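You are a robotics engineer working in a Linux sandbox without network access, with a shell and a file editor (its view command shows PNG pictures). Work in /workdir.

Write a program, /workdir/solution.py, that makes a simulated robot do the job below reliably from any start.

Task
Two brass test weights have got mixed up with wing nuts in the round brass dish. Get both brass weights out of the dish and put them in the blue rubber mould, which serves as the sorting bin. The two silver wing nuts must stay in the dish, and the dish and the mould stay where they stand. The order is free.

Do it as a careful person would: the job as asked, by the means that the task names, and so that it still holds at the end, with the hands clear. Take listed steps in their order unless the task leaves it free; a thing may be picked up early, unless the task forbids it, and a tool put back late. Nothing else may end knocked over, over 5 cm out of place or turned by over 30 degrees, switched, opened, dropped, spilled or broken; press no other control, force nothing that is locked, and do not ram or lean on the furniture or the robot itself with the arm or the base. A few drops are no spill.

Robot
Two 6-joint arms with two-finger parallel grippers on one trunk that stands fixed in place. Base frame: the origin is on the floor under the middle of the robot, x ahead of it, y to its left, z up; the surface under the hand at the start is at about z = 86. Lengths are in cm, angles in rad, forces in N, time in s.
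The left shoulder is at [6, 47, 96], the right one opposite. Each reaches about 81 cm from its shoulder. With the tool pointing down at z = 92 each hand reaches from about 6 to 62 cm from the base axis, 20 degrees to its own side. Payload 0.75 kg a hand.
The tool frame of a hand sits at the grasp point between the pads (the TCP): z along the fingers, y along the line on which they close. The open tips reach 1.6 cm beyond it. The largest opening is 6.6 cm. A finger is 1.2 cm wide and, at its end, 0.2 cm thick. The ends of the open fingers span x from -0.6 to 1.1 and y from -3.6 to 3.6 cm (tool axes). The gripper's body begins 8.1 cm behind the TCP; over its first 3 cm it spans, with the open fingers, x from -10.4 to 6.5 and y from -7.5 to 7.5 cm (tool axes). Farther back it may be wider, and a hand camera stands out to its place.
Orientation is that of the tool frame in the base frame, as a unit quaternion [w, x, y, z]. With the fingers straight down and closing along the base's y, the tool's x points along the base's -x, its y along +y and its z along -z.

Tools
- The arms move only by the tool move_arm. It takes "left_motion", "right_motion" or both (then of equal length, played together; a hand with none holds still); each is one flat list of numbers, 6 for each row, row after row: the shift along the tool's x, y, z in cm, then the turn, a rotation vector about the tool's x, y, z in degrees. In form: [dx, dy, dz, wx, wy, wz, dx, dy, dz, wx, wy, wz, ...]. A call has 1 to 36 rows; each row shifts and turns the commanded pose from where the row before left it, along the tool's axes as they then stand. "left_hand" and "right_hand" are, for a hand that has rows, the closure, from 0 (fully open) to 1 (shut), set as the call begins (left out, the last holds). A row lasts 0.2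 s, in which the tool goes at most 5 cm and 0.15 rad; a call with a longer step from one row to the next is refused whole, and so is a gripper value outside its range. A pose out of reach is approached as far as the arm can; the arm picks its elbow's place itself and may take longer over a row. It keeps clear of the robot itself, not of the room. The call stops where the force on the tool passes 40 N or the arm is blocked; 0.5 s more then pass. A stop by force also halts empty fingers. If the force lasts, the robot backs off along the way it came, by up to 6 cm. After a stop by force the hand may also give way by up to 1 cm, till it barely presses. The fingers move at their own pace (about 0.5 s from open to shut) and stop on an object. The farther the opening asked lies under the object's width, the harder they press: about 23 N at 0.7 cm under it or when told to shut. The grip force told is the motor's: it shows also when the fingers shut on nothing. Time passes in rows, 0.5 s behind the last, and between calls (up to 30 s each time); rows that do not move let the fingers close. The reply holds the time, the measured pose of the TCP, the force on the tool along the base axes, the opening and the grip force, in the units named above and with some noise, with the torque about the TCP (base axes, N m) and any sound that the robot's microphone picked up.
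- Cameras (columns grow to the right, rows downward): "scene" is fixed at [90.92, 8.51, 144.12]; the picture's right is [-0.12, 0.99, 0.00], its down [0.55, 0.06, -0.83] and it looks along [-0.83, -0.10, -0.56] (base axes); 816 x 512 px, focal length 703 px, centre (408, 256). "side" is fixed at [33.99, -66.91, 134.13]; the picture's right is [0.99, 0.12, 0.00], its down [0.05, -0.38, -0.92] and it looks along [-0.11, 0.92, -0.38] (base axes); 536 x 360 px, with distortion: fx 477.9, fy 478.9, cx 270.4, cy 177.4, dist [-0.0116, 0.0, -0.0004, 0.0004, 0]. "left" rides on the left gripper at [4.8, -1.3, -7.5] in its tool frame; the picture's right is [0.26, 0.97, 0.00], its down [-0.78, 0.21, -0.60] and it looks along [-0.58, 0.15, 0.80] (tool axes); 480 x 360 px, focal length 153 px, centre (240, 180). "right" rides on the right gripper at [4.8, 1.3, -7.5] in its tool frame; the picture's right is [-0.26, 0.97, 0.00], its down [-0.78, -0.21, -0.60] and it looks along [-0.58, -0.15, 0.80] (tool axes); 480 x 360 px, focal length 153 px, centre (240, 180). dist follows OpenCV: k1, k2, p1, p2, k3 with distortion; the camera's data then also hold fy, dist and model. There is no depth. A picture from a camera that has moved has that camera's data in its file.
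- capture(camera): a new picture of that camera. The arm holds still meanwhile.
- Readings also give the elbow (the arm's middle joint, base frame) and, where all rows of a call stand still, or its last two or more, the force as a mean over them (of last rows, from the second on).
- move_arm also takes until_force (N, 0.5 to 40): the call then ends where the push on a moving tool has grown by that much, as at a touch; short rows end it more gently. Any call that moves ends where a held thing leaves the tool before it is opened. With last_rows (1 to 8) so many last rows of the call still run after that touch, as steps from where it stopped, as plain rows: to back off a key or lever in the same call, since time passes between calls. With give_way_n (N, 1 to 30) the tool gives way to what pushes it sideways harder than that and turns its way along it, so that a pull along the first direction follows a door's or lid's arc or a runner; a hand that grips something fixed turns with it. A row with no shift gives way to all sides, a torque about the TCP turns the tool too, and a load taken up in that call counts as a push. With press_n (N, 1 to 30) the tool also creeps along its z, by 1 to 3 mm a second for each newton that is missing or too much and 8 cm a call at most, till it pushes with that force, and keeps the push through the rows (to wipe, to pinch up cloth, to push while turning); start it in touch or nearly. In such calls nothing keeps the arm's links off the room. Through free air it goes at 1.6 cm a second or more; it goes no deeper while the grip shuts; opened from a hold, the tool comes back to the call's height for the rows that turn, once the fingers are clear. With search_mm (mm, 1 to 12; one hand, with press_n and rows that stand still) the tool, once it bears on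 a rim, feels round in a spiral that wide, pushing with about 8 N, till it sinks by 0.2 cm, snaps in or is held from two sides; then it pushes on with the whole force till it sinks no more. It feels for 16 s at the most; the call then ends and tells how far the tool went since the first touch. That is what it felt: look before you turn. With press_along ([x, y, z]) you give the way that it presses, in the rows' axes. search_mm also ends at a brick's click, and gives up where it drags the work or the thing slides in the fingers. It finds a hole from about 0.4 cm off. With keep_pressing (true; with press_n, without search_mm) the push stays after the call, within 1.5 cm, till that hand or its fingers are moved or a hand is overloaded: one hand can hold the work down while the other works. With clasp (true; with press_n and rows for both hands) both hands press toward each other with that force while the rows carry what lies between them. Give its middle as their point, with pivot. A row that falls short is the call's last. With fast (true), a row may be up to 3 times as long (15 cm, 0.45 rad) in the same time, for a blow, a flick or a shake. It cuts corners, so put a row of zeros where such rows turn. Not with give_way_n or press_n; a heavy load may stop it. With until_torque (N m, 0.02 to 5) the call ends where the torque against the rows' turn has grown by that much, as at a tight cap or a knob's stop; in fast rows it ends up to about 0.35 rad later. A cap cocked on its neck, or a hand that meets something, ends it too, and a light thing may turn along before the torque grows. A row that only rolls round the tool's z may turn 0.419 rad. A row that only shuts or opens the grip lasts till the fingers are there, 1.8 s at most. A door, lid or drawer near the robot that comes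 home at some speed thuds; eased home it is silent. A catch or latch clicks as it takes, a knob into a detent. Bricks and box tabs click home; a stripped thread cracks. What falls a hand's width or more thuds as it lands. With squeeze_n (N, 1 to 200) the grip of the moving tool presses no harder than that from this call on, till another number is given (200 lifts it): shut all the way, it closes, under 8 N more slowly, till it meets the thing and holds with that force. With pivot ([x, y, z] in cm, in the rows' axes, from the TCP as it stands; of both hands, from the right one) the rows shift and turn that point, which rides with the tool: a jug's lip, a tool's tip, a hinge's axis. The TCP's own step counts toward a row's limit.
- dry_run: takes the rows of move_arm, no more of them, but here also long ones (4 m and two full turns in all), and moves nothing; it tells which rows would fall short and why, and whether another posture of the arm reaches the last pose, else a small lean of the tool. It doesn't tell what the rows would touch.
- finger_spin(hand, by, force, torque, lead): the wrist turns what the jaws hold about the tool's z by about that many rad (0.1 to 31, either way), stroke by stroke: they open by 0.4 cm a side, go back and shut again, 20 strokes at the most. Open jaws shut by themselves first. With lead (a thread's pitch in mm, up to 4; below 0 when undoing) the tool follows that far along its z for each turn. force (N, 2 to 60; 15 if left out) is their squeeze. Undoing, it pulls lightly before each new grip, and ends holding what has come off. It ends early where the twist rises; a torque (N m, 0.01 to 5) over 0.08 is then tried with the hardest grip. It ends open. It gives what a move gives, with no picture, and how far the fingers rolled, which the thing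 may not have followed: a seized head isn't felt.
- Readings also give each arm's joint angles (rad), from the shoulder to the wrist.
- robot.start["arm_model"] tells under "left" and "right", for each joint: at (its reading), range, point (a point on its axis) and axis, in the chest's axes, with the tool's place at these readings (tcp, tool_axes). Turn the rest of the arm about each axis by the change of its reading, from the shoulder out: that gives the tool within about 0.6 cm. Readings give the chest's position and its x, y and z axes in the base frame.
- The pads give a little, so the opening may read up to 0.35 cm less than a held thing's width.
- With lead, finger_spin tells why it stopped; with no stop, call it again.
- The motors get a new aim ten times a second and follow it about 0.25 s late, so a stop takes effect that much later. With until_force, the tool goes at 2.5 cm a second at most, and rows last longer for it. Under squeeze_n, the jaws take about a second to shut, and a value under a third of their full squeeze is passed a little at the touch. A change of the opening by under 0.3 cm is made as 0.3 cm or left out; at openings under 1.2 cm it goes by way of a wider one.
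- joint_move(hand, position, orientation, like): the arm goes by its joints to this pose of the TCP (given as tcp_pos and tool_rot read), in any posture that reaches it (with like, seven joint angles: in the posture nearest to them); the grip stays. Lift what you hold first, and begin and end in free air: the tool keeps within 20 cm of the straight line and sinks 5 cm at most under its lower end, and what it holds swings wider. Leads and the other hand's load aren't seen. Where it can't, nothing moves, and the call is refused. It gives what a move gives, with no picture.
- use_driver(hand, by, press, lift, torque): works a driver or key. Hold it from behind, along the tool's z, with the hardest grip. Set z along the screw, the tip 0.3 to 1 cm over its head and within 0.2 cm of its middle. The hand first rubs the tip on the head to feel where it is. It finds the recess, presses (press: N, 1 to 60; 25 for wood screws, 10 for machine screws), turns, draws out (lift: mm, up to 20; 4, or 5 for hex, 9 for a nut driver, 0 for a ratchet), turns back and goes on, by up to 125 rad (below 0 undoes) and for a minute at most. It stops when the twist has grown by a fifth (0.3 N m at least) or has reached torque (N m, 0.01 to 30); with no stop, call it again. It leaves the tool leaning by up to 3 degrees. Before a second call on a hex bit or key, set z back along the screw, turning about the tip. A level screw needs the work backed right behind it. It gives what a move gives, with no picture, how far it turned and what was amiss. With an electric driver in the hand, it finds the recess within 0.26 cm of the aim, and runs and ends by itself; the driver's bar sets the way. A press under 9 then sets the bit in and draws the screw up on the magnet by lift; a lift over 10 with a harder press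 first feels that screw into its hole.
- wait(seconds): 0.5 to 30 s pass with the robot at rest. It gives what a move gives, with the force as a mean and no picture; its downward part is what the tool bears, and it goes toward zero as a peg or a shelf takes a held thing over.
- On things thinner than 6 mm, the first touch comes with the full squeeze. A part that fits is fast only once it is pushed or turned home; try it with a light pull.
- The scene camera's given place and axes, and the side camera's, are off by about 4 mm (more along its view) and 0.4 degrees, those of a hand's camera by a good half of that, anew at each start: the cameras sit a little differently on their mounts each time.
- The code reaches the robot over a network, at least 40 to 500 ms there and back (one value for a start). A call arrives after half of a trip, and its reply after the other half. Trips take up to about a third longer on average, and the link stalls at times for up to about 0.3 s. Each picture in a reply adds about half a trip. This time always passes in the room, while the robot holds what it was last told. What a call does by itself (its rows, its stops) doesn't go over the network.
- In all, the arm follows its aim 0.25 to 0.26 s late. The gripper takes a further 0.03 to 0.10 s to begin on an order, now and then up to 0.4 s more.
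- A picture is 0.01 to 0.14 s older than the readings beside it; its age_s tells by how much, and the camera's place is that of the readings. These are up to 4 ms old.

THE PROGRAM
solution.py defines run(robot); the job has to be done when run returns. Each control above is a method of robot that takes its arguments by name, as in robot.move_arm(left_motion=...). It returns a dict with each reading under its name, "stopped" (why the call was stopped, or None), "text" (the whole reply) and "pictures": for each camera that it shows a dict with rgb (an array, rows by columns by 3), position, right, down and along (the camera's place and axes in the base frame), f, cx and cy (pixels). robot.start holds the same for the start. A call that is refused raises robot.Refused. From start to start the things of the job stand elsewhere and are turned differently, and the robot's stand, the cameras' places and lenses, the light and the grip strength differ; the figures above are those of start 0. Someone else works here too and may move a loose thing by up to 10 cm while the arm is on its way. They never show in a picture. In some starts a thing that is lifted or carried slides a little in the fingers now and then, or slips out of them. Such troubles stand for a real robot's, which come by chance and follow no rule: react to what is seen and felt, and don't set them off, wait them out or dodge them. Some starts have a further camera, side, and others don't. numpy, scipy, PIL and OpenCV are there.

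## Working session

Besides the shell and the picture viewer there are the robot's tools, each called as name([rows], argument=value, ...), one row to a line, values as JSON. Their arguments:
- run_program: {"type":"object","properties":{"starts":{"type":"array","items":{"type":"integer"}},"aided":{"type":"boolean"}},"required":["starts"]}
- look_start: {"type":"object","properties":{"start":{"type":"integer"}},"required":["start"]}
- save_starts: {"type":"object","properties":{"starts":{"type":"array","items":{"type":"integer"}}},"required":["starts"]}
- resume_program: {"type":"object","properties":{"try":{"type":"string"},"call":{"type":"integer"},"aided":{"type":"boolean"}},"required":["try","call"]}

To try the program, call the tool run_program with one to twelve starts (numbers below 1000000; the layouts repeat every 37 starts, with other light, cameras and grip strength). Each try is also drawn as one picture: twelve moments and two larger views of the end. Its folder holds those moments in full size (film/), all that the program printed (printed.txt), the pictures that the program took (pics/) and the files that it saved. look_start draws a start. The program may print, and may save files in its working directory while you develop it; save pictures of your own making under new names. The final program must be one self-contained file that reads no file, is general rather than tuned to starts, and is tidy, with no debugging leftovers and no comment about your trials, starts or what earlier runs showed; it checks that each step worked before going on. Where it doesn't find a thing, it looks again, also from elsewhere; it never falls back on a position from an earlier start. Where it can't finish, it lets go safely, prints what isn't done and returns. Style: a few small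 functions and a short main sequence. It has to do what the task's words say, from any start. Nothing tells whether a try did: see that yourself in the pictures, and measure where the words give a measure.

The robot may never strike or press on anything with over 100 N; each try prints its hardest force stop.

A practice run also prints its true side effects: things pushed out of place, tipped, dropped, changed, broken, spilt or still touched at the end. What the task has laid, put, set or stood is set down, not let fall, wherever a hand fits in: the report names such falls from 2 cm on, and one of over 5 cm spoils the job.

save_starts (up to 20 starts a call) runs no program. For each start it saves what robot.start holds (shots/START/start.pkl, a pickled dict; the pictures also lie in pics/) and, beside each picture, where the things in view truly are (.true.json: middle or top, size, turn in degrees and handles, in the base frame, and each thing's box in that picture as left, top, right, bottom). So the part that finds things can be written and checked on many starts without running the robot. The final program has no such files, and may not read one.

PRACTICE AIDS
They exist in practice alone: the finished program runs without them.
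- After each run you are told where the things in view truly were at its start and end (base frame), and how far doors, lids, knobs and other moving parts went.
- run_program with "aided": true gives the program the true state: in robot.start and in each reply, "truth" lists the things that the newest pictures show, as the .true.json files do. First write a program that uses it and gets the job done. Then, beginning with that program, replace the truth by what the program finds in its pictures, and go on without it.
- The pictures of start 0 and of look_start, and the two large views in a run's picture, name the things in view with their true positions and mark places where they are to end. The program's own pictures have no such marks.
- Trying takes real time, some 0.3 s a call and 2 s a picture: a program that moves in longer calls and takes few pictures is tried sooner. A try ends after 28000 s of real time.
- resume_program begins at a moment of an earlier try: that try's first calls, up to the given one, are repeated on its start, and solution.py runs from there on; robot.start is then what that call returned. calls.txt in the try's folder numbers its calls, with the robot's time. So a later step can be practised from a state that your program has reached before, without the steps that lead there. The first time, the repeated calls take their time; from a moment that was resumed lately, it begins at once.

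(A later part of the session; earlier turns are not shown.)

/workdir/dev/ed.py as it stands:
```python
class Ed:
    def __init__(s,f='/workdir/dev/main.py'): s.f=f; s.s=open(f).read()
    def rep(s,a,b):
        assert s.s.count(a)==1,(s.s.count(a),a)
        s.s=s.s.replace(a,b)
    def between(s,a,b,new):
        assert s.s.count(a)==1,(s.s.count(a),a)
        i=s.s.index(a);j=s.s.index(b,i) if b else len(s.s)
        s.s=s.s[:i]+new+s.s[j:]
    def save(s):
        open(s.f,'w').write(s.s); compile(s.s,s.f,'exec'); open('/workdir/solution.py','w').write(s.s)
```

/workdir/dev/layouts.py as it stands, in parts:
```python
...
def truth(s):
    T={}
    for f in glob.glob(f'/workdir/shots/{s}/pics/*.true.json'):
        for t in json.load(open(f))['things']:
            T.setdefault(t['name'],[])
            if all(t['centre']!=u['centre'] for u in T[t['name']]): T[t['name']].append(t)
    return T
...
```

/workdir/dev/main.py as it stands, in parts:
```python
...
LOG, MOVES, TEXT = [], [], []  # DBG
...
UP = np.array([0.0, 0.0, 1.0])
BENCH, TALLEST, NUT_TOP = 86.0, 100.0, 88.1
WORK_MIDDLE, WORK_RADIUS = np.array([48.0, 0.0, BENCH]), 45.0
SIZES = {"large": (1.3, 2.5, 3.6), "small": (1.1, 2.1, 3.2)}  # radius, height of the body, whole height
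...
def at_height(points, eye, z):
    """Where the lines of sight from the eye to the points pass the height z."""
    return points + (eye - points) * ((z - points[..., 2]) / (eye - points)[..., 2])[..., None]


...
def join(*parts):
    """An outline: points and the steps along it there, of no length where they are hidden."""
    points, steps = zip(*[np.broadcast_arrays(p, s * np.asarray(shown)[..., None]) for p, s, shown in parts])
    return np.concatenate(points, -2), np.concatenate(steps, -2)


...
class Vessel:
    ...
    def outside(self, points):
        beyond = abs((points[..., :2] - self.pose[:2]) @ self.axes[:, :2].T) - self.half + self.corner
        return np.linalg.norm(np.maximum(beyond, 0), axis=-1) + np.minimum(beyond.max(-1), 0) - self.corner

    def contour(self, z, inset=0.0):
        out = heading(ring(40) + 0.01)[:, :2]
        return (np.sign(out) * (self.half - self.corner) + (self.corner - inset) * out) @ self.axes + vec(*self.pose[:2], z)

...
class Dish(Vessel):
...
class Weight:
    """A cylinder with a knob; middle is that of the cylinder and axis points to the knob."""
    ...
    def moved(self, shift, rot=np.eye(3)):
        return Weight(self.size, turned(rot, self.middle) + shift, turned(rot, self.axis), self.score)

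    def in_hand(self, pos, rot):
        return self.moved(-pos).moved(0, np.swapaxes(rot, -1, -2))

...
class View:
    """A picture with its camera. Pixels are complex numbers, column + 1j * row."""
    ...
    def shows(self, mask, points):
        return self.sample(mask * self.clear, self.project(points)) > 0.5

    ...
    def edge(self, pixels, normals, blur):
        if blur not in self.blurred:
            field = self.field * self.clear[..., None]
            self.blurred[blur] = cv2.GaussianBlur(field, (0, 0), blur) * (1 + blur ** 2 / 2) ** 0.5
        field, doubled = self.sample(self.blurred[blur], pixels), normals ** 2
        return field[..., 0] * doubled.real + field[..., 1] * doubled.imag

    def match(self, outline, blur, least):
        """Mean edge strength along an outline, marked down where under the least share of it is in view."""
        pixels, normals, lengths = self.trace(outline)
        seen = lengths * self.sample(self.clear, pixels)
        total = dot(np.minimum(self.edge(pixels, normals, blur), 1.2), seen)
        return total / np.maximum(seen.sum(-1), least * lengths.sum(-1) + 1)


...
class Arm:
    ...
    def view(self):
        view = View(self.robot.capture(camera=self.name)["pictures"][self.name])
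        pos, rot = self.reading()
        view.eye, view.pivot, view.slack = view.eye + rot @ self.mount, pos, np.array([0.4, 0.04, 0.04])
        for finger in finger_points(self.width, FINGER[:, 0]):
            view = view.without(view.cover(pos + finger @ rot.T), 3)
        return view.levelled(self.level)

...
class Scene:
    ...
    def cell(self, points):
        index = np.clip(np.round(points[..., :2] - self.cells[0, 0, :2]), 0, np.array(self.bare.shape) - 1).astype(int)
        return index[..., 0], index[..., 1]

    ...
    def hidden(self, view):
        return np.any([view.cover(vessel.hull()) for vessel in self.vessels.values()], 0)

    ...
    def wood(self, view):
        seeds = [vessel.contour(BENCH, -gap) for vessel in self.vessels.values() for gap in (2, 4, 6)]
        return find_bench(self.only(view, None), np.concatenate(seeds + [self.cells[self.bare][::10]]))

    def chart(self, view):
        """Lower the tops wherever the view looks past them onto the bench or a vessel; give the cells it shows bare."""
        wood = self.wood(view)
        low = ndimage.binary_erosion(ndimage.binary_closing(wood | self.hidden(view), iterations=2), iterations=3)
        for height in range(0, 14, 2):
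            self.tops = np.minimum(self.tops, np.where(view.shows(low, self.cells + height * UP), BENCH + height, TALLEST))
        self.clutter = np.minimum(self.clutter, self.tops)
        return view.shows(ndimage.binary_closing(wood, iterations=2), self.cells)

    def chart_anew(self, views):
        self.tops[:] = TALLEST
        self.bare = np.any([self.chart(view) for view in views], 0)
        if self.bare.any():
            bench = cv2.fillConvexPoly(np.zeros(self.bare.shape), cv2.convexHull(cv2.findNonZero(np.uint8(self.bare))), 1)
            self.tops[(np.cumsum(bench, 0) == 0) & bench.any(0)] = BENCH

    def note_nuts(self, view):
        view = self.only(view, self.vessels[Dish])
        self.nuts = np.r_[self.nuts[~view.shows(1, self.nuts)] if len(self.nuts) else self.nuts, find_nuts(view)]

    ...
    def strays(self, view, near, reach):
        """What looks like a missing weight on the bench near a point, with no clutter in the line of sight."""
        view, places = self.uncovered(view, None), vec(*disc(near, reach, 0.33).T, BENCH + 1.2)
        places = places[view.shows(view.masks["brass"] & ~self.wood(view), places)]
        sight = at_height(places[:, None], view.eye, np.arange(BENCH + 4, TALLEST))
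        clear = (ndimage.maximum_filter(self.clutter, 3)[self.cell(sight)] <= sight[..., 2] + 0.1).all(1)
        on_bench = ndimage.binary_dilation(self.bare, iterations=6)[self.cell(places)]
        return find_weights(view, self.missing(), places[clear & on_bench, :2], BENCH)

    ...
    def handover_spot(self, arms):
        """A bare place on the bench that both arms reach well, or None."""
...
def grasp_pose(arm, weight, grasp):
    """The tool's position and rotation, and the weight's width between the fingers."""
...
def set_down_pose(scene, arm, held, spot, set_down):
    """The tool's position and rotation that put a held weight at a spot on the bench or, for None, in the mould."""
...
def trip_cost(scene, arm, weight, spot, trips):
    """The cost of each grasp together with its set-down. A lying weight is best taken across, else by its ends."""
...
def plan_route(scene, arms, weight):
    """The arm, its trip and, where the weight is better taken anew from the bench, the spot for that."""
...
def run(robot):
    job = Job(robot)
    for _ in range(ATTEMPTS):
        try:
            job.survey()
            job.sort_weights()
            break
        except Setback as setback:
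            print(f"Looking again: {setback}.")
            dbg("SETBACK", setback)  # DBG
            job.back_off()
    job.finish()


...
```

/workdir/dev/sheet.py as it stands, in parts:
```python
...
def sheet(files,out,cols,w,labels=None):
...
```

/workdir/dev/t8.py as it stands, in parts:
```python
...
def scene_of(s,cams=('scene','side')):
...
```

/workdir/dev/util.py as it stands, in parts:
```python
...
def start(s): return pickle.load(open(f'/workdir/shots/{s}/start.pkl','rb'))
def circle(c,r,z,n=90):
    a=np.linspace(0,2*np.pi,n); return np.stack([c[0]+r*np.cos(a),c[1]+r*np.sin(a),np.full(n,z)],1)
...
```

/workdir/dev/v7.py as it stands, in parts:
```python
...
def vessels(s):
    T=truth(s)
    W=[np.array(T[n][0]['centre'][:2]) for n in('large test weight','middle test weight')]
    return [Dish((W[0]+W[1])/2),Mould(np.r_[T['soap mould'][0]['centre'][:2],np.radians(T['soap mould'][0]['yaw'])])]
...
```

View /workdir/dev/a.png

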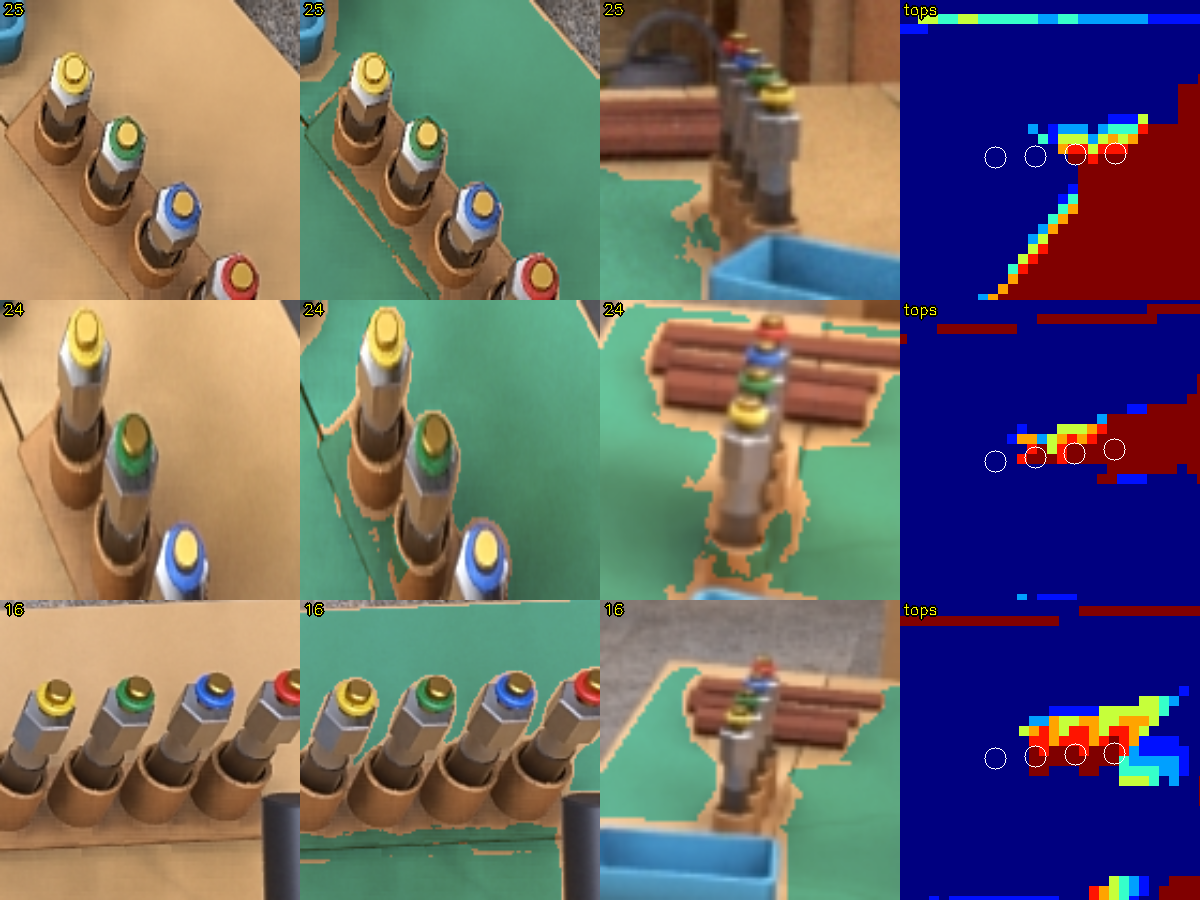

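```bash
cd /workdir/dev; python3 - <<'E'
from ed import Ed
e=Ed()
e.between("        wood = self.wood(view)\n        low =","        self.clutter = np.minimum",'''        wood = self.wood(view)
        for height in range(0, 14, 2):
            low = wood | self.hidden(view) if BENCH + height > Dish.rim else wood
            low = ndimage.binary_erosion(ndimage.binary_closing(low, iterations=2), iterations=3)
            self.tops = np.minimum(self.tops, np.where(view.shows(low, self.cells + height * UP), BENCH + height, TALLEST))
''')
e.rep("np.arange(BENCH + 4, TALLEST))","np.arange(BENCH + 6, TALLEST))")
e.save()
E
python3 - <<'E'
import sys; sys.path.insert(0,'/workdir/dev')
from t8 import *
for s in range(37):
  o=f'{s:2d}'
  for cams in (('scene','side'),('scene',)):
    sc,arms=scene_of(s,cams); st=start(s); sc.weights={};T=truth(s)
    mt=ndimage.maximum_filter(sc.tops,3)
    o+=' | inj '+' '.join(f"{mt[sc.cell(np.array(j['centre']))]:3.0f}" for j in sorted(T.get('diesel injector',[]),key=lambda j:j['centre'][1]))
    o+=' ves '+' '.join(f"{np.percentile(mt[v.outside(sc.cells)<2],[50,90])}" for v in sc.vessels.values())
    for n in cams:
        if n in st['pictures']:
            o+=' '+' '.join(f'{n}:{w.score:.2f}@{w.middle[:2].round()}' for w in sc.strays(View(st['pictures'][n]),WORK_MIDDLE,WORK_RADIUS))
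  print(o)
E
```

```text
 0 | inj 100 100 100 100 ves [92. 92.] [ 92. 100.]  side:0.65@[45. 32.] | inj 100 100 100 100 ves [ 92. 100.] [ 92. 100.] 
 1 | inj 100 100 100 100 ves [ 92. 100.] [92. 98.]  side:0.56@[54. 25.] | inj 100 100 100 100 ves [ 92. 100.] [92. 98.] 
 2 | inj 100 100 100 100 ves [92. 92.] [92. 92.]   | inj 100 100 100 100 ves [92. 92.] [92.  92.6] 
 3 | inj 100 100 100 100 ves [92. 94.] [ 92. 100.] scene:0.56@[42. 22.]  | inj 100 100 100 100 ves [92. 96.] [ 92. 100.] scene:0.56@[42. 22.]
 4 | inj 100 100 100 100 ves [92. 92.] [92. 92.] scene:0.55@[46. 40.]  | inj 100 100 100 100 ves [92. 96.] [92. 92.] scene:0.55@[46. 40.]
 5 | inj 100 100 100 100 ves [92. 92.] [92.  94.8] scene:0.62@[ 29. -19.]  | inj 100 100 100 100 ves [ 92. 100.] [92.  94.8] scene:0.62@[ 29. -19.]
 6 | inj 100 100 100 100 ves [92. 92.] [92. 92.] scene:0.56@[53. 31.]  | inj 100 100 100 100 ves [ 92. 100.] [ 92. 100.] scene:0.56@[53. 31.]
 7 | inj 100 100 100 100 ves [ 92. 100.] [92. 92.]   | inj 100 100 100 100 ves [ 92. 100.] [ 92. 100.] 
 8 | inj 100 100 100 100 ves [ 92. 100.] [ 92. 100.]  side:0.61@[38. 26.] | inj 100 100 100 100 ves [ 92. 100.] [ 92. 100.] 
 9 | inj 100 100 100 100 ves [92. 92.] [92. 96.]  side:0.61@[55. 28.] side:0.57@[50. 34.] | inj 100 100 100 100 ves [ 92. 100.] [92. 96.] 
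10 | inj  94 100 100 100 ves [ 92. 100.] [92. 92.]   | inj  94 100 100 100 ves [ 92. 100.] [92. 96.] 
11 | inj 100 100 100 100 ves [92. 94.] [92. 94.] scene:0.59@[48. 33.]  | inj 100 100 100 100 ves [ 92. 100.] [92. 94.] scene:0.59@[48. 33.]
12 | inj 100 100 100 100 ves [92. 92.] [92. 92.]   | inj 100 100 100 100 ves [92. 94.] [92. 92.] 
13 | inj 100 100 100 100 ves [ 92. 100.] [92. 92.]   | inj 100 100 100 100 ves [ 92. 100.] [92. 92.] 
14 | inj 100 100 100 100 ves [92. 92.] [92. 98.]   | inj 100 100 100 100 ves [ 92. 100.] [ 92. 100.] 
15 | inj 100 100 100 100 ves [92. 92.] [92. 92.]   | inj 100 100 100 100 ves [92. 95.] [92. 92.] 
16 | inj 100 100 100 100 ves [92. 92.] [92. 92.]   | inj 100 100 100 100 ves [92. 94.] [ 92. 100.] 
17 | inj 100 100 100 100 ves [92. 92.] [92. 92.]   | inj 100 100 100 100 ves [ 92. 100.] [92. 92.] 
18 | inj 100 100 100 100 ves [ 92. 100.] [ 92. 100.]  side:0.64@[45. 24.] | inj 100 100 100 100 ves [ 92. 100.] [ 92. 100.] 
19 | inj 100 100 100 100 ves [92. 92.] [92. 92.]   | inj 100 100 100 100 ves [92. 94.] [92. 94.] 
20 | inj 100 100 100 100 ves [92. 94.] [92. 96.]   | inj 100 100 100 100 ves [92.  98.4] [92. 98.] 
21 | inj 100 100 100 100 ves [92. 92.] [92. 92.]   | inj 100 100 100 100 ves [ 92. 100.] [ 92. 100.] 
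22 | inj 100 100 100 ves [ 92. 100.] [92. 92.]   | inj 100 100 100 ves [ 92. 100.] [92. 96.] 
23 | inj 100 100 100 100 ves [ 92. 100.] [92. 92.]   | inj 100 100 100 100 ves [ 92. 100.] [94. 96.] 
24 | inj 100 100 100 100 ves [92. 92.] [92. 92.]   | inj 100 100 100 100 ves [92. 92.] [92. 92.] 
25 | inj 100 100 100 100 ves [92. 92.] [ 92. 100.]   | inj 100 100 100 100 ves [92. 98.] [ 92. 100.] 
26 | inj 100 100 100 100 ves [92. 92.] [ 92. 100.]   | inj 100 100 100 100 ves [ 92. 100.] [ 92. 100.] 
27 | inj 100 100 100 100 ves [92. 92.] [92.  95.2]   | inj 100 100 100 100 ves [ 92. 100.] [ 92. 100.] 
28 | inj  98 100 100 100 ves [92. 94.] [ 92. 100.]   | inj 100 100 100 100 ves [92. 98.] [ 92. 100.] 
29 | inj 100 100 100 ves [92. 92.] [92. 92.]   | inj 100 100 100 ves [92. 94.] [ 92. 100.] 
30 | inj 100 100 100 100 ves [92. 92.] [92. 92.]   | inj 100 100 100 100 ves [ 92. 100.] [92. 96.] 
31 | inj 100 100 100 100 ves [92. 92.] [92.  92.6]  side:0.75@[54. 30.] | inj 100 100 100 100 ves [ 92. 100.] [92. 96.] 
32 | inj 100 100 100 100 ves [ 92. 100.] [92. 92.]   | inj 100 100 100 100 ves [ 92. 100.] [92. 96.] 
33 | inj 100 100 100 100 ves [92. 92.] [92. 92.]   | inj 100 100 100 100 ves [92. 94.] [92. 92.] 
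34 | inj 100 100 100 100 ves [92. 92.] [92. 92.]   | inj 100 100 100 100 ves [92.  98.4] [92. 96.] 
35 | inj 100 100 100 100 ves [ 92. 100.] [92. 92.]   | inj 100 100 100 100 ves [ 92. 100.] [92. 98.] 
36 | inj 100 100 100 100 ves [92. 92.] [92. 92.]   | inj 100 100 100 100 ves [92.  94.6] [ 92. 100.] 
```

```bash
cd /workdir/dev; python3 - <<'E'
from ed import Ed
e=Ed()
e.between("        sight = at_height(places[:, None]","        on_bench =",'''        sight = at_height(places[:, None], view.eye, np.arange(BENCH + 1, TALLEST))
        clear = (ndimage.maximum_filter(self.clutter, 4)[self.cell(sight)] < np.maximum(sight[..., 2], Dish.rim) + 0.5).all(1)
''')
e.save()
E
python3 - <<'E'
import sys; sys.path.insert(0,'/workdir/dev')
from t8 import *
ims=[];L=[]
for s in range(37):
  o=''
  for cams in (('scene','side'),('scene',)):
    sc,arms=scene_of(s,cams); st=start(s); sc.weights={};T=truth(s)
    for n in cams:
        if n in st['pictures']:
            o+=''.join(f' {n}:{w.score:.2f}@{w.middle[:2].round()}' for w in sc.strays(View(st['pictures'][n]),WORK_MIDDLE,WORK_RADIUS))
  if o: print(s,o)
  if s%3==0 and s<36:
    t=cv2.applyColorMap(np.uint8((ndimage.maximum_filter(sc.tops,4)-86)/14*255),cv2.COLORMAP_JET);t=cv2.resize(t,None,fx=4,fy=4,interpolation=cv2.INTER_NEAREST)
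    for v in sc.vessels.values(): cv2.polylines(t,[((v.contour(90)[:,:2]-[10,-60])[:,::-1]*4+2).astype(np.int32)],True,(255,255,255))
    h=sc.handover_spot(arms)
    if h is not None: cv2.circle(t,tuple(int(a) for a in (h[:2]-[10,-60])[::-1]*4+2),40,(255,0,255))
    ims.append(t[20:280,70:410]);L.append(s)
sheet(ims,'a.png',4,330,L)
E
```

```text
(no output)
```

View /workdir/dev/a.png

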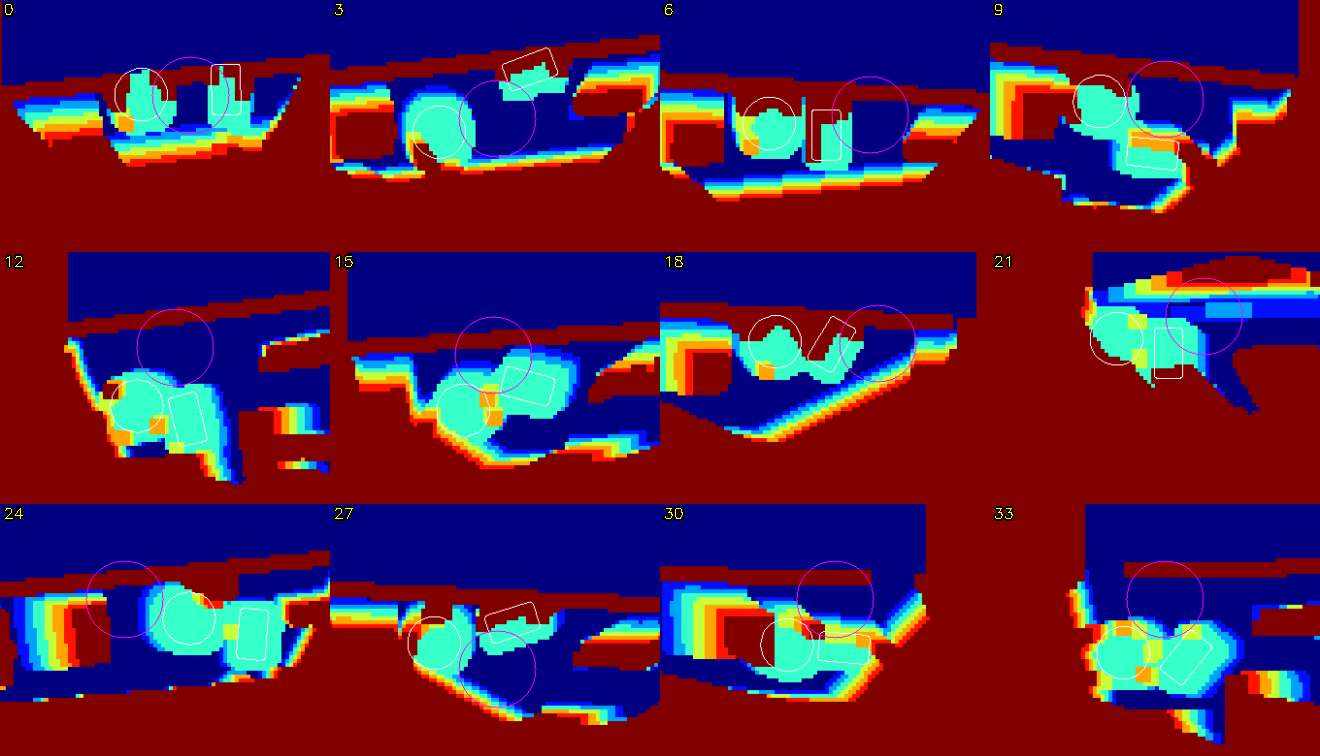

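```bash
cd /workdir/dev; python3 - <<'E'
from ed import Ed
e=Ed()
e.between("    def chart_anew(self, views):","    def note_nuts(",'''    def chart_anew(self, views):
        """Chart the bench from the fixed cameras. Nothing stands on the vessels or before the bench's edge."""
        on_vessel = np.any([vessel.outside(self.cells) < 1.5 for vessel in self.vessels.values()], 0)
        self.bare = np.any([view.shows(ndimage.binary_closing(self.wood(view), iterations=2), self.cells) for view in views], 0)
        bench = cv2.fillConvexPoly(np.zeros(self.bare.shape), cv2.convexHull(cv2.findNonZero(np.uint8(self.bare | on_vessel))), 1)
        self.tops = np.select([on_vessel, (np.cumsum(bench, 0) < 4) & bench.any(0)], [Dish.rim, BENCH], TALLEST)
        for view in views:
            self.chart(view)

''')
e.rep('''        return view.shows(ndimage.binary_closing(wood, iterations=2), self.cells)
''','')
e.rep("onto the bench or a vessel; give the cells it shows bare.","onto the bench or a vessel.")
e.save()
E
python3 - <<'E'
import sys; sys.path.insert(0,'/workdir/dev')
from t8 import *
ims=[];L=[]
for s in (21,0,18,3):
    sc,arms=scene_of(s,('scene',)); st=start(s)
    v=View(st['pictures']['scene']);w=sc.wood(v);im=v.rgb[:,:,::-1].copy();im[w]=im[w]*[1,0.9,0.4];ims.append(im);L.append(s)
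    t=cv2.applyColorMap(np.uint8((ndimage.maximum_filter(sc.tops,4)-86)/14*255),cv2.COLORMAP_JET);t=cv2.resize(t,None,fx=4,fy=4,interpolation=cv2.INTER_NEAREST)
    for v in sc.vessels.values(): cv2.polylines(t,[((v.contour(90)[:,:2]-[10,-60])[:,::-1]*4+2).astype(np.int32)],True,(255,255,255))
    h=sc.handover_spot(arms)
    if h is not None: cv2.circle(t,tuple(int(a) for a in (h[:2]-[10,-60])[::-1]*4+2),8,(255,0,255))
    ims.append(t[:300]);L.append(s)
sheet(ims,'a.png',4,400,L)
E
```

```text
(no output)
```

View /workdir/dev/a.png

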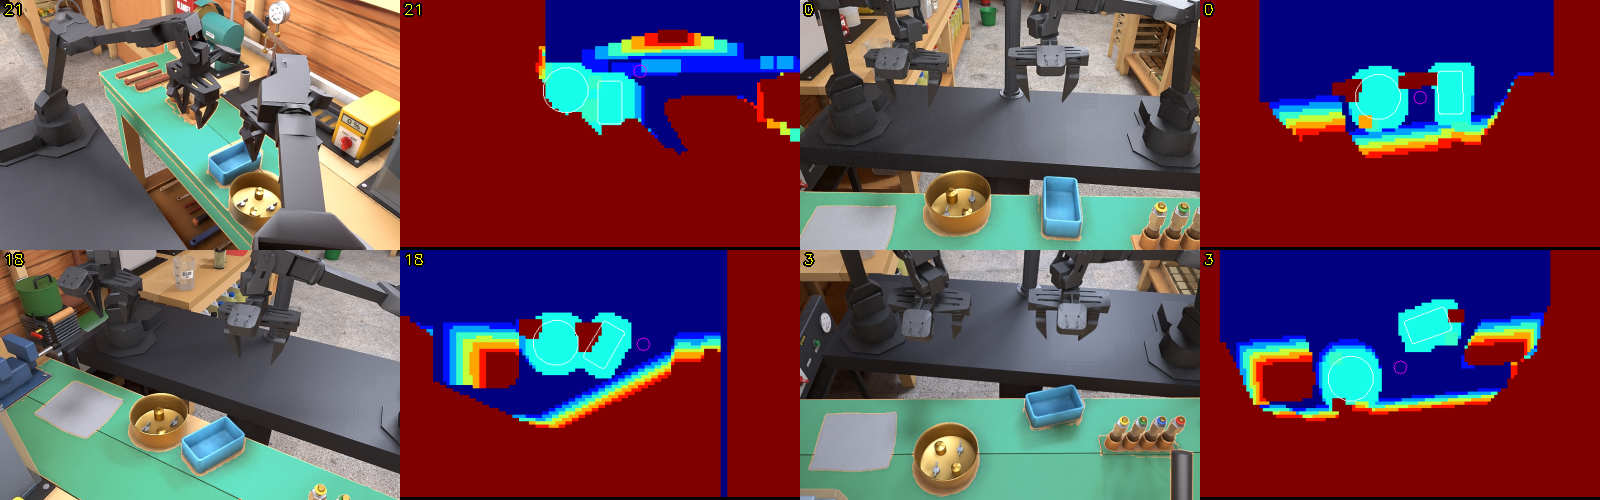

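```bash
cd /workdir/dev; python3 - <<'E'
from ed import Ed
e=Ed()
e.rep("view.shows(ndimage.binary_closing(self.wood(view), iterations=2), self.cells)","view.shows(self.wood(view), self.cells)")
e.rep('''        except Setback as setback:
            print(f"Looking again''','''        except (Setback, robot.Refused) as setback:
            print(f"Looking again''')
e.save()
E
cat > t14.py <<'E'
from t8 import *
import re
from multiprocessing import Pool
def one(s):
    sc,arms=scene_of(s,('scene',));o=f'{s:2d}'
    for k in ('large','small'):
        TEXT.clear()
        try: arm,trip,spot=plan_route(sc,arms,sc.weights[k])
        except Setback as e: o+=str(e);continue
        def info(): 
            c=trip_cost(sc,arm,sc.weights[k],spot,trip[None])[0]
            return f" {arm.name[0]} {c:4.1f} d{trip[3]:.1f} "+' '.join('g%s t%s'%re.match(r'gap (\S+) tall (\S+)',i).groups() for i in (sc.info1,sc.info))
        o+=' |'+info()
        if spot is not None:
            o+=f' via {spot[:2]} '+[t for t in TEXT if 'handover' in t][0].split('room')[1][:5]
            w=Weight(k,spot+SIZES[k][1]/2*UP,UP);sc.weights[k]=w;arm,trip,spot=plan_route(sc,arms,w);o+=info()
        pos,rot,span=grasp_pose(arm,sc.weights[k],trip[:5]);held=sc.weights[k].in_hand(pos,rot)
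        w=held.moved(*set_down_pose(sc,arm,held,None,trip[5:]));sc.weights[k]=Weight(k,np.r_[w.middle[:2],86.5+SIZES[k][1]/2],UP)
    return o
if __name__=='__main__': print(*Pool(2).map(one,range(37)),sep='\n')
E
time python3 t14.py
```

```text
 0 | l  4.2 d1.4 g0.54 t0.0 g0.72 t0.0 | l  8.0 d1.2 g0.31 t0.0 g0.56 t0.0
 1 | r  4.7 d1.2 g0.56 t0.8 g0.72 t0.0 via [45. -1.]  6.0  l  3.9 d1.3 g1.38 t0.0 g0.62 t0.0 | r  1.2 d1.3 g0.68 t0.0 g0.73 t0.0 via [45. -1.]  6.0  l  6.6 d1.2 g1.20 t0.0 g0.51 t0.0
 2 | r  7.9 d1.0 g0.42 t0.0 g0.57 t0.0 | r  7.2 d1.2 g0.89 t0.0 g0.34 t0.0
 3 | r  3.6 d1.5 g0.62 t0.0 g0.65 t0.0 | r  2.9 d1.3 g0.91 t0.0 g0.59 t0.0
 4 | r  4.4 d1.1 g0.38 t0.0 g0.72 t0.0 via [39.  3.]  6.0  l  0.7 d1.4 g1.47 t0.0 g0.71 t0.0 | r  1.8 d1.3 g0.76 t0.0 g0.73 t0.0 via [39.  3.]  6.0  l  1.0 d1.3 g1.17 t0.0 g0.63 t0.0
 5 | r  2.9 d1.5 g0.72 t0.0 g0.72 t0.0 via [38.  3.]  6.0  l  4.6 d1.3 g1.51 t0.0 g0.55 t0.0 | r  9.8 d1.0 g0.81 t0.0 g0.48 t0.0
 6 | r 12.1 d1.3 g0.71 t0.0 g0.57 t0.0 | r  5.7 d1.3 g0.77 t0.0 g0.60 t2.0
 7 | r 17.9 d0.9 g0.33 t0.0 g0.40 t0.0 | r 16.8 d0.9 g0.79 t0.0 g0.21 t0.0
 8 | r  5.5 d1.2 g0.71 t0.0 g0.52 t0.0 | r  6.3 d1.2 g0.73 t0.0 g0.40 t0.0
 9 | r 12.4 d1.3 g0.69 t4.0 g0.56 t0.0 | r  7.8 d1.1 g0.81 t0.0 g0.41 t0.0
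10 | r 17.3 d1.0 g-0.11 t4.0 g0.73 t0.0 via [41. -1.]  8.5  l  2.9 d1.3 g1.45 t0.0 g0.62 t0.0 | r 18.5 d1.1 g0.10 t0.0 g0.27 t0.0
11 | r  1.3 d1.5 g0.70 t0.0 g0.71 t0.0 via [39. -3.]  5.8  l  2.2 d1.4 g1.38 t0.0 g0.63 t0.0 | r  8.3 d1.0 g0.67 t0.0 g0.44 t0.0
12 | r  4.2 d1.1 g0.40 t0.0 g0.72 t0.0 via [39.  2.]  8.5  l  4.2 d1.3 g1.39 t0.0 g0.62 t0.0 | r  1.8 d1.4 g0.76 t0.0 g0.72 t0.0 via [39.  2.]  8.5  l  6.8 d1.3 g1.12 t0.0 g0.44 t0.0
13 | r  9.7 d1.0 g0.38 t2.0 g0.56 t0.0 | r  7.3 d1.1 g0.85 t0.0 g0.40 t0.0
14 | r  3.2 d1.3 g0.66 t0.0 g0.77 t0.0 | r  3.4 d1.3 g0.82 t0.0 g0.62 t0.0
15 | r  4.2 d1.1 g0.39 t0.0 g0.71 t0.0 via [41. -1.]  4.5  l  1.0 d1.6 g0.85 t0.0 g0.70 t0.0 | r  1.9 d1.3 g0.75 t0.0 g0.72 t0.0 via [41. -1.]  4.5  l  1.8 d1.4 g0.96 t0.0 g0.58 t0.0
16 | r  6.7 d1.1 g0.30 t0.0 g0.71 t0.0 via [44.  3.]  7.8  l  0.8 d1.4 g1.45 t0.0 g0.72 t0.0 | r  2.6 d1.3 g0.72 t0.0 g0.72 t0.0 via [44.  3.]  7.8  l  1.8 d1.3 g1.16 t0.0 g0.63 t0.0
17 | r  3.7 d1.5 g0.66 t2.0 g0.72 t0.0 via [40. -6.]  7.0  l  2.2 d1.3 g1.41 t0.0 g0.64 t0.0 | r  6.8 d1.3 g0.93 t0.0 g0.45 t0.0
18 | r  3.6 d1.4 g0.67 t0.0 g0.68 t2.0 | r  4.0 d1.3 g0.72 t0.0 g0.61 t2.0
19 | r  8.0 d1.0 g0.30 t0.0 g0.72 t0.0 via [44.  7.]  5.8  l  4.5 d1.3 g1.35 t0.0 g0.65 t0.0 | r  2.4 d1.3 g0.73 t0.0 g0.72 t0.0 via [44.  7.]  5.8  l  7.1 d1.2 g1.15 t0.0 g0.47 t0.0
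20 | r  3.0 d1.4 g0.75 t0.0 g0.72 t0.0 via [39.  3.]  5.0  l  0.8 d1.4 g1.47 t0.0 g0.70 t0.0 | r  0.9 d1.6 g0.78 t0.0 g0.73 t0.0 via [39.  3.]  5.0  l  1.7 d1.4 g1.11 t0.0 g0.59 t0.0
21 | r  5.7 d1.2 g0.55 t2.0 g0.63 t0.0 | r  2.5 d1.3 g1.07 t0.0 g0.68 t0.0
22 | r  0.8 d1.4 g0.77 t0.0 g0.70 t0.0 | r  1.9 d1.2 g0.89 t0.0 g0.63 t0.0
23 | r  7.2 d1.3 g0.46 t2.0 g0.61 t0.0 | r  3.4 d1.3 g0.85 t0.0 g0.68 t0.0
24 | l  1.9 d1.5 g0.79 t0.0 g0.70 t0.0 | l  3.1 d1.2 g0.54 t0.0 g0.65 t0.0
25 | l  3.2 d1.3 g0.62 t0.0 g0.69 t0.0 | l  4.3 d1.3 g0.71 t0.0 g0.57 t0.0
26 | l  4.3 d1.1 g0.51 t0.0 g0.74 t0.0 | r  4.2 d1.3 g0.86 t0.0 g0.52 t0.0
27 | r  9.2 d1.3 g0.76 t0.9 g0.65 t0.0 | r  5.0 d1.2 g1.07 t0.0 g0.51 t0.0
28 | r  1.7 d1.4 g0.67 t0.0 g0.72 t0.0 via [41. -1.]  7.0  l  1.1 d1.5 g1.33 t0.0 g0.71 t0.0 | r  6.0 d1.4 g0.76 t0.0 g0.46 t0.0
29 | r  2.0 d1.3 g0.72 t0.0 g0.68 t0.0 | r  2.3 d1.3 g0.82 t0.0 g0.71 t0.0
30 | r  4.5 d1.5 g0.64 t2.0 g0.72 t0.0 via [39.  2.]  6.0  l  2.3 d1.3 g1.42 t0.0 g0.64 t0.0 | r  1.2 d1.4 g0.77 t0.0 g0.72 t0.0 via [39.  2.]  6.0  l  3.2 d1.3 g1.09 t0.0 g0.66 t0.0
31 | r  3.7 d1.3 g0.73 t0.0 g0.61 t0.0 | r  4.1 d1.3 g0.80 t0.0 g0.54 t0.0
32 | r 12.3 d1.0 g-0.03 t0.0 g0.73 t0.0 via [39. -3.]  8.5  l  1.4 d1.4 g1.38 t0.0 g0.69 t0.0 | r  9.6 d1.4 g0.14 t0.0 g0.73 t0.0 via [39. -3.]  8.5  l  2.3 d1.3 g1.09 t0.0 g0.59 t0.0
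33 | r  3.1 d1.4 g0.52 t0.0 g0.72 t0.0 via [39.  2.]  8.0  l  4.5 d1.2 g1.69 t0.0 g0.46 t0.0 | r  1.4 d1.4 g0.80 t0.0 g0.72 t0.0 via [39.  2.]  8.0  l  5.8 d1.2 g1.09 t0.0 g0.47 t0.0
34 | r  5.1 d1.1 g0.51 t0.0 g0.57 t0.0 | r  5.1 d1.2 g1.07 t0.0 g0.44 t0.0
35 | r  9.5 d1.0 g0.41 t0.0 g0.65 t0.0 | r  5.7 d1.2 g0.81 t0.0 g0.60 t0.0
36 | r  4.3 d1.5 g0.64 t0.0 g0.62 t0.0 | r  5.2 d1.3 g0.92 t0.0 g0.59 t2.0
real	2m51.856s
user	5m4.668s
sys	0m4.461s
```

run_program(starts=[32,47,44,6,9,13,39,35,12,33,27,21])

```text
start 32: the program ran to its end; ended at 276 s after 165 calls; force stops 0; side effects: none; picture: runs/016_start32/film.png
truly, at the start (base frame, cm): middle test weight middle [63.3, -5.1, 88.0], turned 5.0 degrees; soap mould middle [49.9, 10.9, 88.5], turned -43.0 degrees; large test weight middle [58.7, -9.5, 88.2], turned 5.0 degrees; vice crank middle [32.4, -56.1, 94.3], turned to 0.0 degrees (shut 0.0, open 360.0); bench vice jaw middle [43.7, -55.1, 94.3], slid to 0.0 (shut 0.0, open 5.6); mounting block middle [47.4, -78.8, 87.5], turned 19.0 degrees; diesel generator fuel cock middle [26.7, -79.1, 82.0], turned to -0.0 degrees (shut 0.0, open 90.0); diesel injector middle [41.7, 29.1, 92.5], turned 5.0 degrees; diesel generator tank lid middle [13.4, -91.5, 94.7], turned to -0.0 degrees (shut 0.0, open 100.0); diesel injector middle [41.3, 33.1, 92.5], turned 5.0 degrees; mounting block middle [55.4, -78.1, 87.5], turned 12.0 degrees; diesel injector middle [40.9, 37.1, 92.5], turned 5.0 degrees; injector rack middle [41.1, 35.1, 88.0], turned 5.0 degrees; diesel injector middle [40.6, 41.0, 92.5], turned 5.0 degrees; wing nut middle [58.3, -5.0, 87.2], turned 5.0 degrees; diesel generator ignition switch middle [17.1, -65.5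, 69.5], turned to 0.0 degrees (shut 0.0, open 70.0)
truly, at the end (base frame, cm): middle test weight middle [52.2, 10.4, 88.1], turned 141.0 degrees; soap mould middle [49.9, 10.9, 88.5], turned -43.0 degrees; large test weight middle [48.2, 11.2, 88.3], turned 71.0 degrees; diesel injector middle [41.3, 33.1, 92.5], turned 5.0 degrees; diesel injector middle [40.9, 37.1, 92.5], turned 5.0 degrees; diesel injector middle [41.7, 29.1, 92.5], turned 5.0 degrees; diesel injector middle [40.6, 41.0, 92.5], turned 5.0 degrees; injector rack middle [41.1, 35.1, 88.0], turned 5.0 degrees; vice crank middle [32.4, -56.1, 94.3], turned to 0.0 degrees (shut 0.0, open 360.0); workshop rag middle [45.3, -31.5, 86.1], its own corners [[39.0, -41.4, 86.1], [53.6, -39.5, 86.1], [51.4, -22.0, 86.1], [36.8, -23.9, 86.2]], 100% lying open; bench vice jaw middle [43.7, -55.1, 94.3], slid to 0.0 (shut 0.0, open 5.6); rusty pipe nipple middle [38.3, 54.7, 87.3], turned 95.0 degrees; rusty coach bolt middle [37.3, 60.3, 86.9], turned 95.0 degrees; rusty hinge strap middle [37.2, 66.9, 86.4], turned 95.0 degrees; blow booth door middle [66.4, -32.1, 97.7], turned to 0.0 degrees (shut 0.0, open 105.0); injector tester pump lever middle [68.0, 29.5, 109.9], turned to -0.0 degrees (shut 0.0, open 40.0)
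truly, parts that move: vice crank turns from 0 (shut) to 360 (open) degrees: 0 at the start, 0 to 0 on the way, 0 at the end; bench vice jaw slides from 0 (shut) to 56 (open) mm: 0 at the start, 0 to 0 on the way, 0 at the end; diesel generator fuel cock turns from 0 (shut) to 90 (open) degrees: -0 at the start, -0 to -0 on the way, -0 at the end; diesel generator tank lid turns from 0 (shut) to 100 (open) degrees: -0 at the start, -0 to -0 on the way, -0 at the end; diesel generator ignition switch turns from 0 (shut) to 70 (open) degrees: 0 at the start, 0 to 0 on the way, 0 at the end; blow booth door turns from 0 (shut) to 105 (open) degrees: 0 at the start, 0 to 0 on the way, 0 at the end; injector tester pump lever turns from 0 (shut) to 40 (open) degrees: -0 at the start, -0 to -0 on the way, -0 at the end; battery charger switch turns from 0 (shut) to 70 (open) degrees: -0 at the start, -0 to -0 on the way, -0 at the end
Looking again: the large weight is no longer where it was.
Both weights are in the mould.

start 47: the program ran to its end; ended at 331 s after 194 calls; force stops 1, the hardest at 40 N; side effects: none; picture: runs/016_start47/film.png
truly, at the start (base frame, cm): middle test weight middle [64.2, -5.1, 88.0], turned 5.0 degrees; soap mould middle [53.9, 6.6, 88.5], turned 172.0 degrees; large test weight middle [59.6, -9.6, 88.2], turned 5.0 degrees; diesel injector middle [42.2, 29.0, 92.5], turned 5.0 degrees; workshop rag middle [46.0, -31.6, 86.1], its own corners [[39.7, -41.6, 86.1], [54.3, -39.6, 86.1], [52.1, -22.0, 86.1], [37.5, -24.0, 86.2]], 100% lying open; diesel injector middle [41.8, 33.0, 92.5], turned 5.0 degrees; diesel injector middle [41.4, 37.0, 92.5], turned 5.0 degrees; wing nut middle [59.2, -5.1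, 87.2], turned 5.0 degrees; injector rack middle [41.6, 35.0, 88.0], turned 5.0 degrees; brass dish middle [61.9, -7.3, 88.9], turned 5.0 degrees; diesel injector middle [41.1, 40.9, 92.5], turned 5.0 degrees; blow booth door middle [67.1, -32.1, 97.7], turned to 0.0 degrees (shut 0.0, open 105.0); wing nut middle [64.6, -9.6, 87.2], turned 5.0 degrees; vice crank middle [33.1, -56.2, 94.3], turned to 0.0 degrees (shut 0.0, open 360.0); bench vice jaw middle [44.4, -55.2, 94.3], slid to 0.0 (shut 0.0, open 5.6); battery charger switch middle [70.5, -6.5, 90.5], turned to -0.0 degrees (shut 0.0, open 70.0)
truly, at the end (base frame, cm): middle test weight middle [52.8, 5.2, 88.1], turned -9.0 degrees; soap mould middle [53.8, 6.6, 88.5], turned 172.0 degrees; large test weight middle [49.4, 6.8, 88.3], turned 87.0 degrees; diesel injector middle [41.8, 33.0, 92.5], turned 5.0 degrees; diesel injector middle [41.4, 37.0, 92.5], turned 5.0 degrees; diesel injector middle [42.2, 29.0, 92.5], turned 5.0 degrees; diesel injector middle [41.1, 40.9, 92.5], turned 5.0 degrees; injector rack middle [41.6, 35.0, 88.0], turned 5.0 degrees; vice crank middle [33.1, -56.2, 94.3], turned to 0.0 degrees (shut 0.0, open 360.0); workshop rag middle [46.0, -31.6, 86.1], its own corners [[39.7, -41.6, 86.1], [54.3, -39.6, 86.1], [52.1, -22.0, 86.1], [37.5, -24.0, 86.2]], 100% lying open; bench vice jaw middle [44.4, -55.2, 94.3], slid to 0.0 (shut 0.0, open 5.6); rusty pipe nipple middle [38.8, 54.6, 87.3], turned 95.0 degrees; rusty coach bolt middle [37.7, 60.2, 86.9], turned 95.0 degrees; rusty hinge strap middle [37.7, 66.7, 86.4], turned 95.0 degrees; blow booth door middle [67.1, -32.1, 97.7], turned to 0.0 degrees (shut 0.0, open 105.0)
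truly, parts that move: blow booth door turns from 0 (shut) to 105 (open) degrees: 0 at the start, 0 to 0 on the way, 0 at the end; vice crank turns from 0 (shut) to 360 (open) degrees: 0 at the start, 0 to 0 on the way, 0 at the end; bench vice jaw slides from 0 (shut) to 56 (open) mm: 0 at the start, 0 to 0 on the way, 0 at the end; battery charger switch turns from 0 (shut) to 70 (open) degrees: -0 at the start, -0 to -0 on the way, -0 at the end; injector tester pump lever turns from 0 (shut) to 40 (open) degrees: -0 at the start, -0 to -0 on the way, -0 at the end; pressure pipe union turns from 0 (shut) to 85 (open) degrees: 85 at the start, 85 to 85 on the way, 85 at the end; gauge valve turns from 0 (shut) to 90 (open) degrees: 0 at the start, 0 to 0 on the way, 0 at the end
Looking again: the weight slipped out.
Looking again: the fingers did not get round the weight.
Both weights are in the mould.

start 44: the program ran to its end; ended at 1070 s after 573 calls; force stops 0; side effects: wing nuts was pushed out of place; picture: runs/016_start44/film.png
truly, at the start (base frame, cm): middle test weight middle [66.1, -18.6, 88.0], turned -2.0 degrees; soap mould middle [62.3, -0.3, 88.5], turned -169.0 degrees; large test weight middle [61.0, -22.3, 88.2], turned -2.0 degrees; diesel injector middle [49.1, 18.2, 92.5], turned -2.0 degrees; diesel injector middle [49.3, 22.2, 92.5], turned -2.0 degrees; diesel injector middle [49.4, 26.2, 92.5], turned -2.0 degrees; injector rack middle [49.3, 24.2, 88.0], turned -2.0 degrees; workshop rag middle [44.7, -42.3, 86.1], its own corners [[37.1, -51.3, 86.1], [51.8, -51.4, 86.1], [52.0, -33.7, 86.1], [37.3, -33.7, 86.2]], 100% lying open; diesel injector middle [49.6, 30.2, 92.5], turned -2.0 degrees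; wing nut middle [61.1, -17.8, 87.2], turned -2.0 degrees; brass dish middle [63.5, -20.5, 88.9], turned -2.0 degrees; wing nut middle [65.9, -23.1, 87.2], turned -2.0 degrees
truly, at the end (base frame, cm): middle test weight middle [61.2, -1.4, 87.6], turned 36.0 degrees; soap mould middle [62.3, -1.0, 88.5], turned -166.0 degrees; large test weight middle [51.5, 2.5, 87.3], turned -153.0 degrees; diesel injector middle [49.6, 30.2, 92.5], turned -2.0 degrees; diesel injector middle [49.4, 26.2, 92.5], turned -2.0 degrees; diesel injector middle [49.3, 22.2, 92.5], turned -2.0 degrees; diesel injector middle [49.1, 18.2, 92.5], turned -2.0 degrees; workshop rag middle [44.7, -42.3, 86.1], its own corners [[37.1, -51.3, 86.1], [51.8, -51.4, 86.1], [52.0, -33.7, 86.1], [37.3, -33.7, 86.2]], 100% lying open; injector rack middle [49.3, 24.2, 88.0], turned -2.0 degrees; rusty pipe nipple middle [49.2, 44.0, 87.3], turned 88.0 degrees; rusty coach bolt middle [48.9, 49.7, 86.9], turned 88.0 degrees; vice crank middle [28.6, -65.0, 94.3], turned to 0.0 degrees (shut 0.0, open 360.0); bench vice jaw middle [39.9, -65.5, 94.3], slid to 0.0 (shut 0.0, open 5.6); rusty hinge strap middle [49.7, 56.2, 86.4], turned 88.0 degrees; brass dish middle [60.6, -20.6, 88.9], turned -14.0 degrees; wing nut middle [62.1, -23.9, 87.2], turned 50.0 degrees
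truly, parts that move: vice crank turns from 0 (shut) to 360 (open) degrees: 0 at the start, 0 to 0 on the way, 0 at the end; bench vice jaw slides from 0 (shut) to 56 (open) mm: 0 at the start, 0 to 0 on the way, 0 at the end; blow booth door turns from 0 (shut) to 105 (open) degrees: 0 at the start, 0 to 0 on the way, 0 at the end; battery charger switch turns from 0 (shut) to 70 (open) degrees: -0 at the start, -0 to -0 on the way, 0 at the end; injector tester pump lever turns from 0 (shut) to 40 (open) degrees: -0 at the start, -0 to -0 on the way, -0 at the end; pressure pipe union turns from 0 (shut) to 85 (open) degrees: 85 at the start, 85 to 85 on the way, 85 at the end; gauge valve turns from 0 (shut) to 90 (open) degrees: 0 at the start, 0 to 0 on the way, 0 at the end
Looking again: the weight slipped out.
Looking again: the weight slipped out.
Looking again: the weight slipped out.
Looking again: the weight slipped out.
Looking again: the fingers did not get round the weight.
Looking again: the small weight is no longer where it was.
Looking again: the small weight is no longer where it was.
Looking again: the small weight is no longer where it was.
Looking again: the small weight is no longer where it was.
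Looking again: the small weight is no longer where it was.
Looking again: the small weight is no longer where it was.
Looking again: the small weight is no longer where it was.
Looking again: the small weight is no longer where it was.
Looking again: the small weight is no longer where it was.
Looking again: the small weight is no longer where it was.
Looking again: the small weight is no longer where it was.
Looking again: the weight slipped out.
Looking again: the grip missed the weight's body.
Looking again: the large weight is no longer where it was.
Looking again: the fingers did not get round the weight.
Not seen in the mould: the large and the small weight.

start 6: the program ran to its end; ended at 93 s after 72 calls; force stops 0; side effects: none; picture: runs/016_start6/film.png
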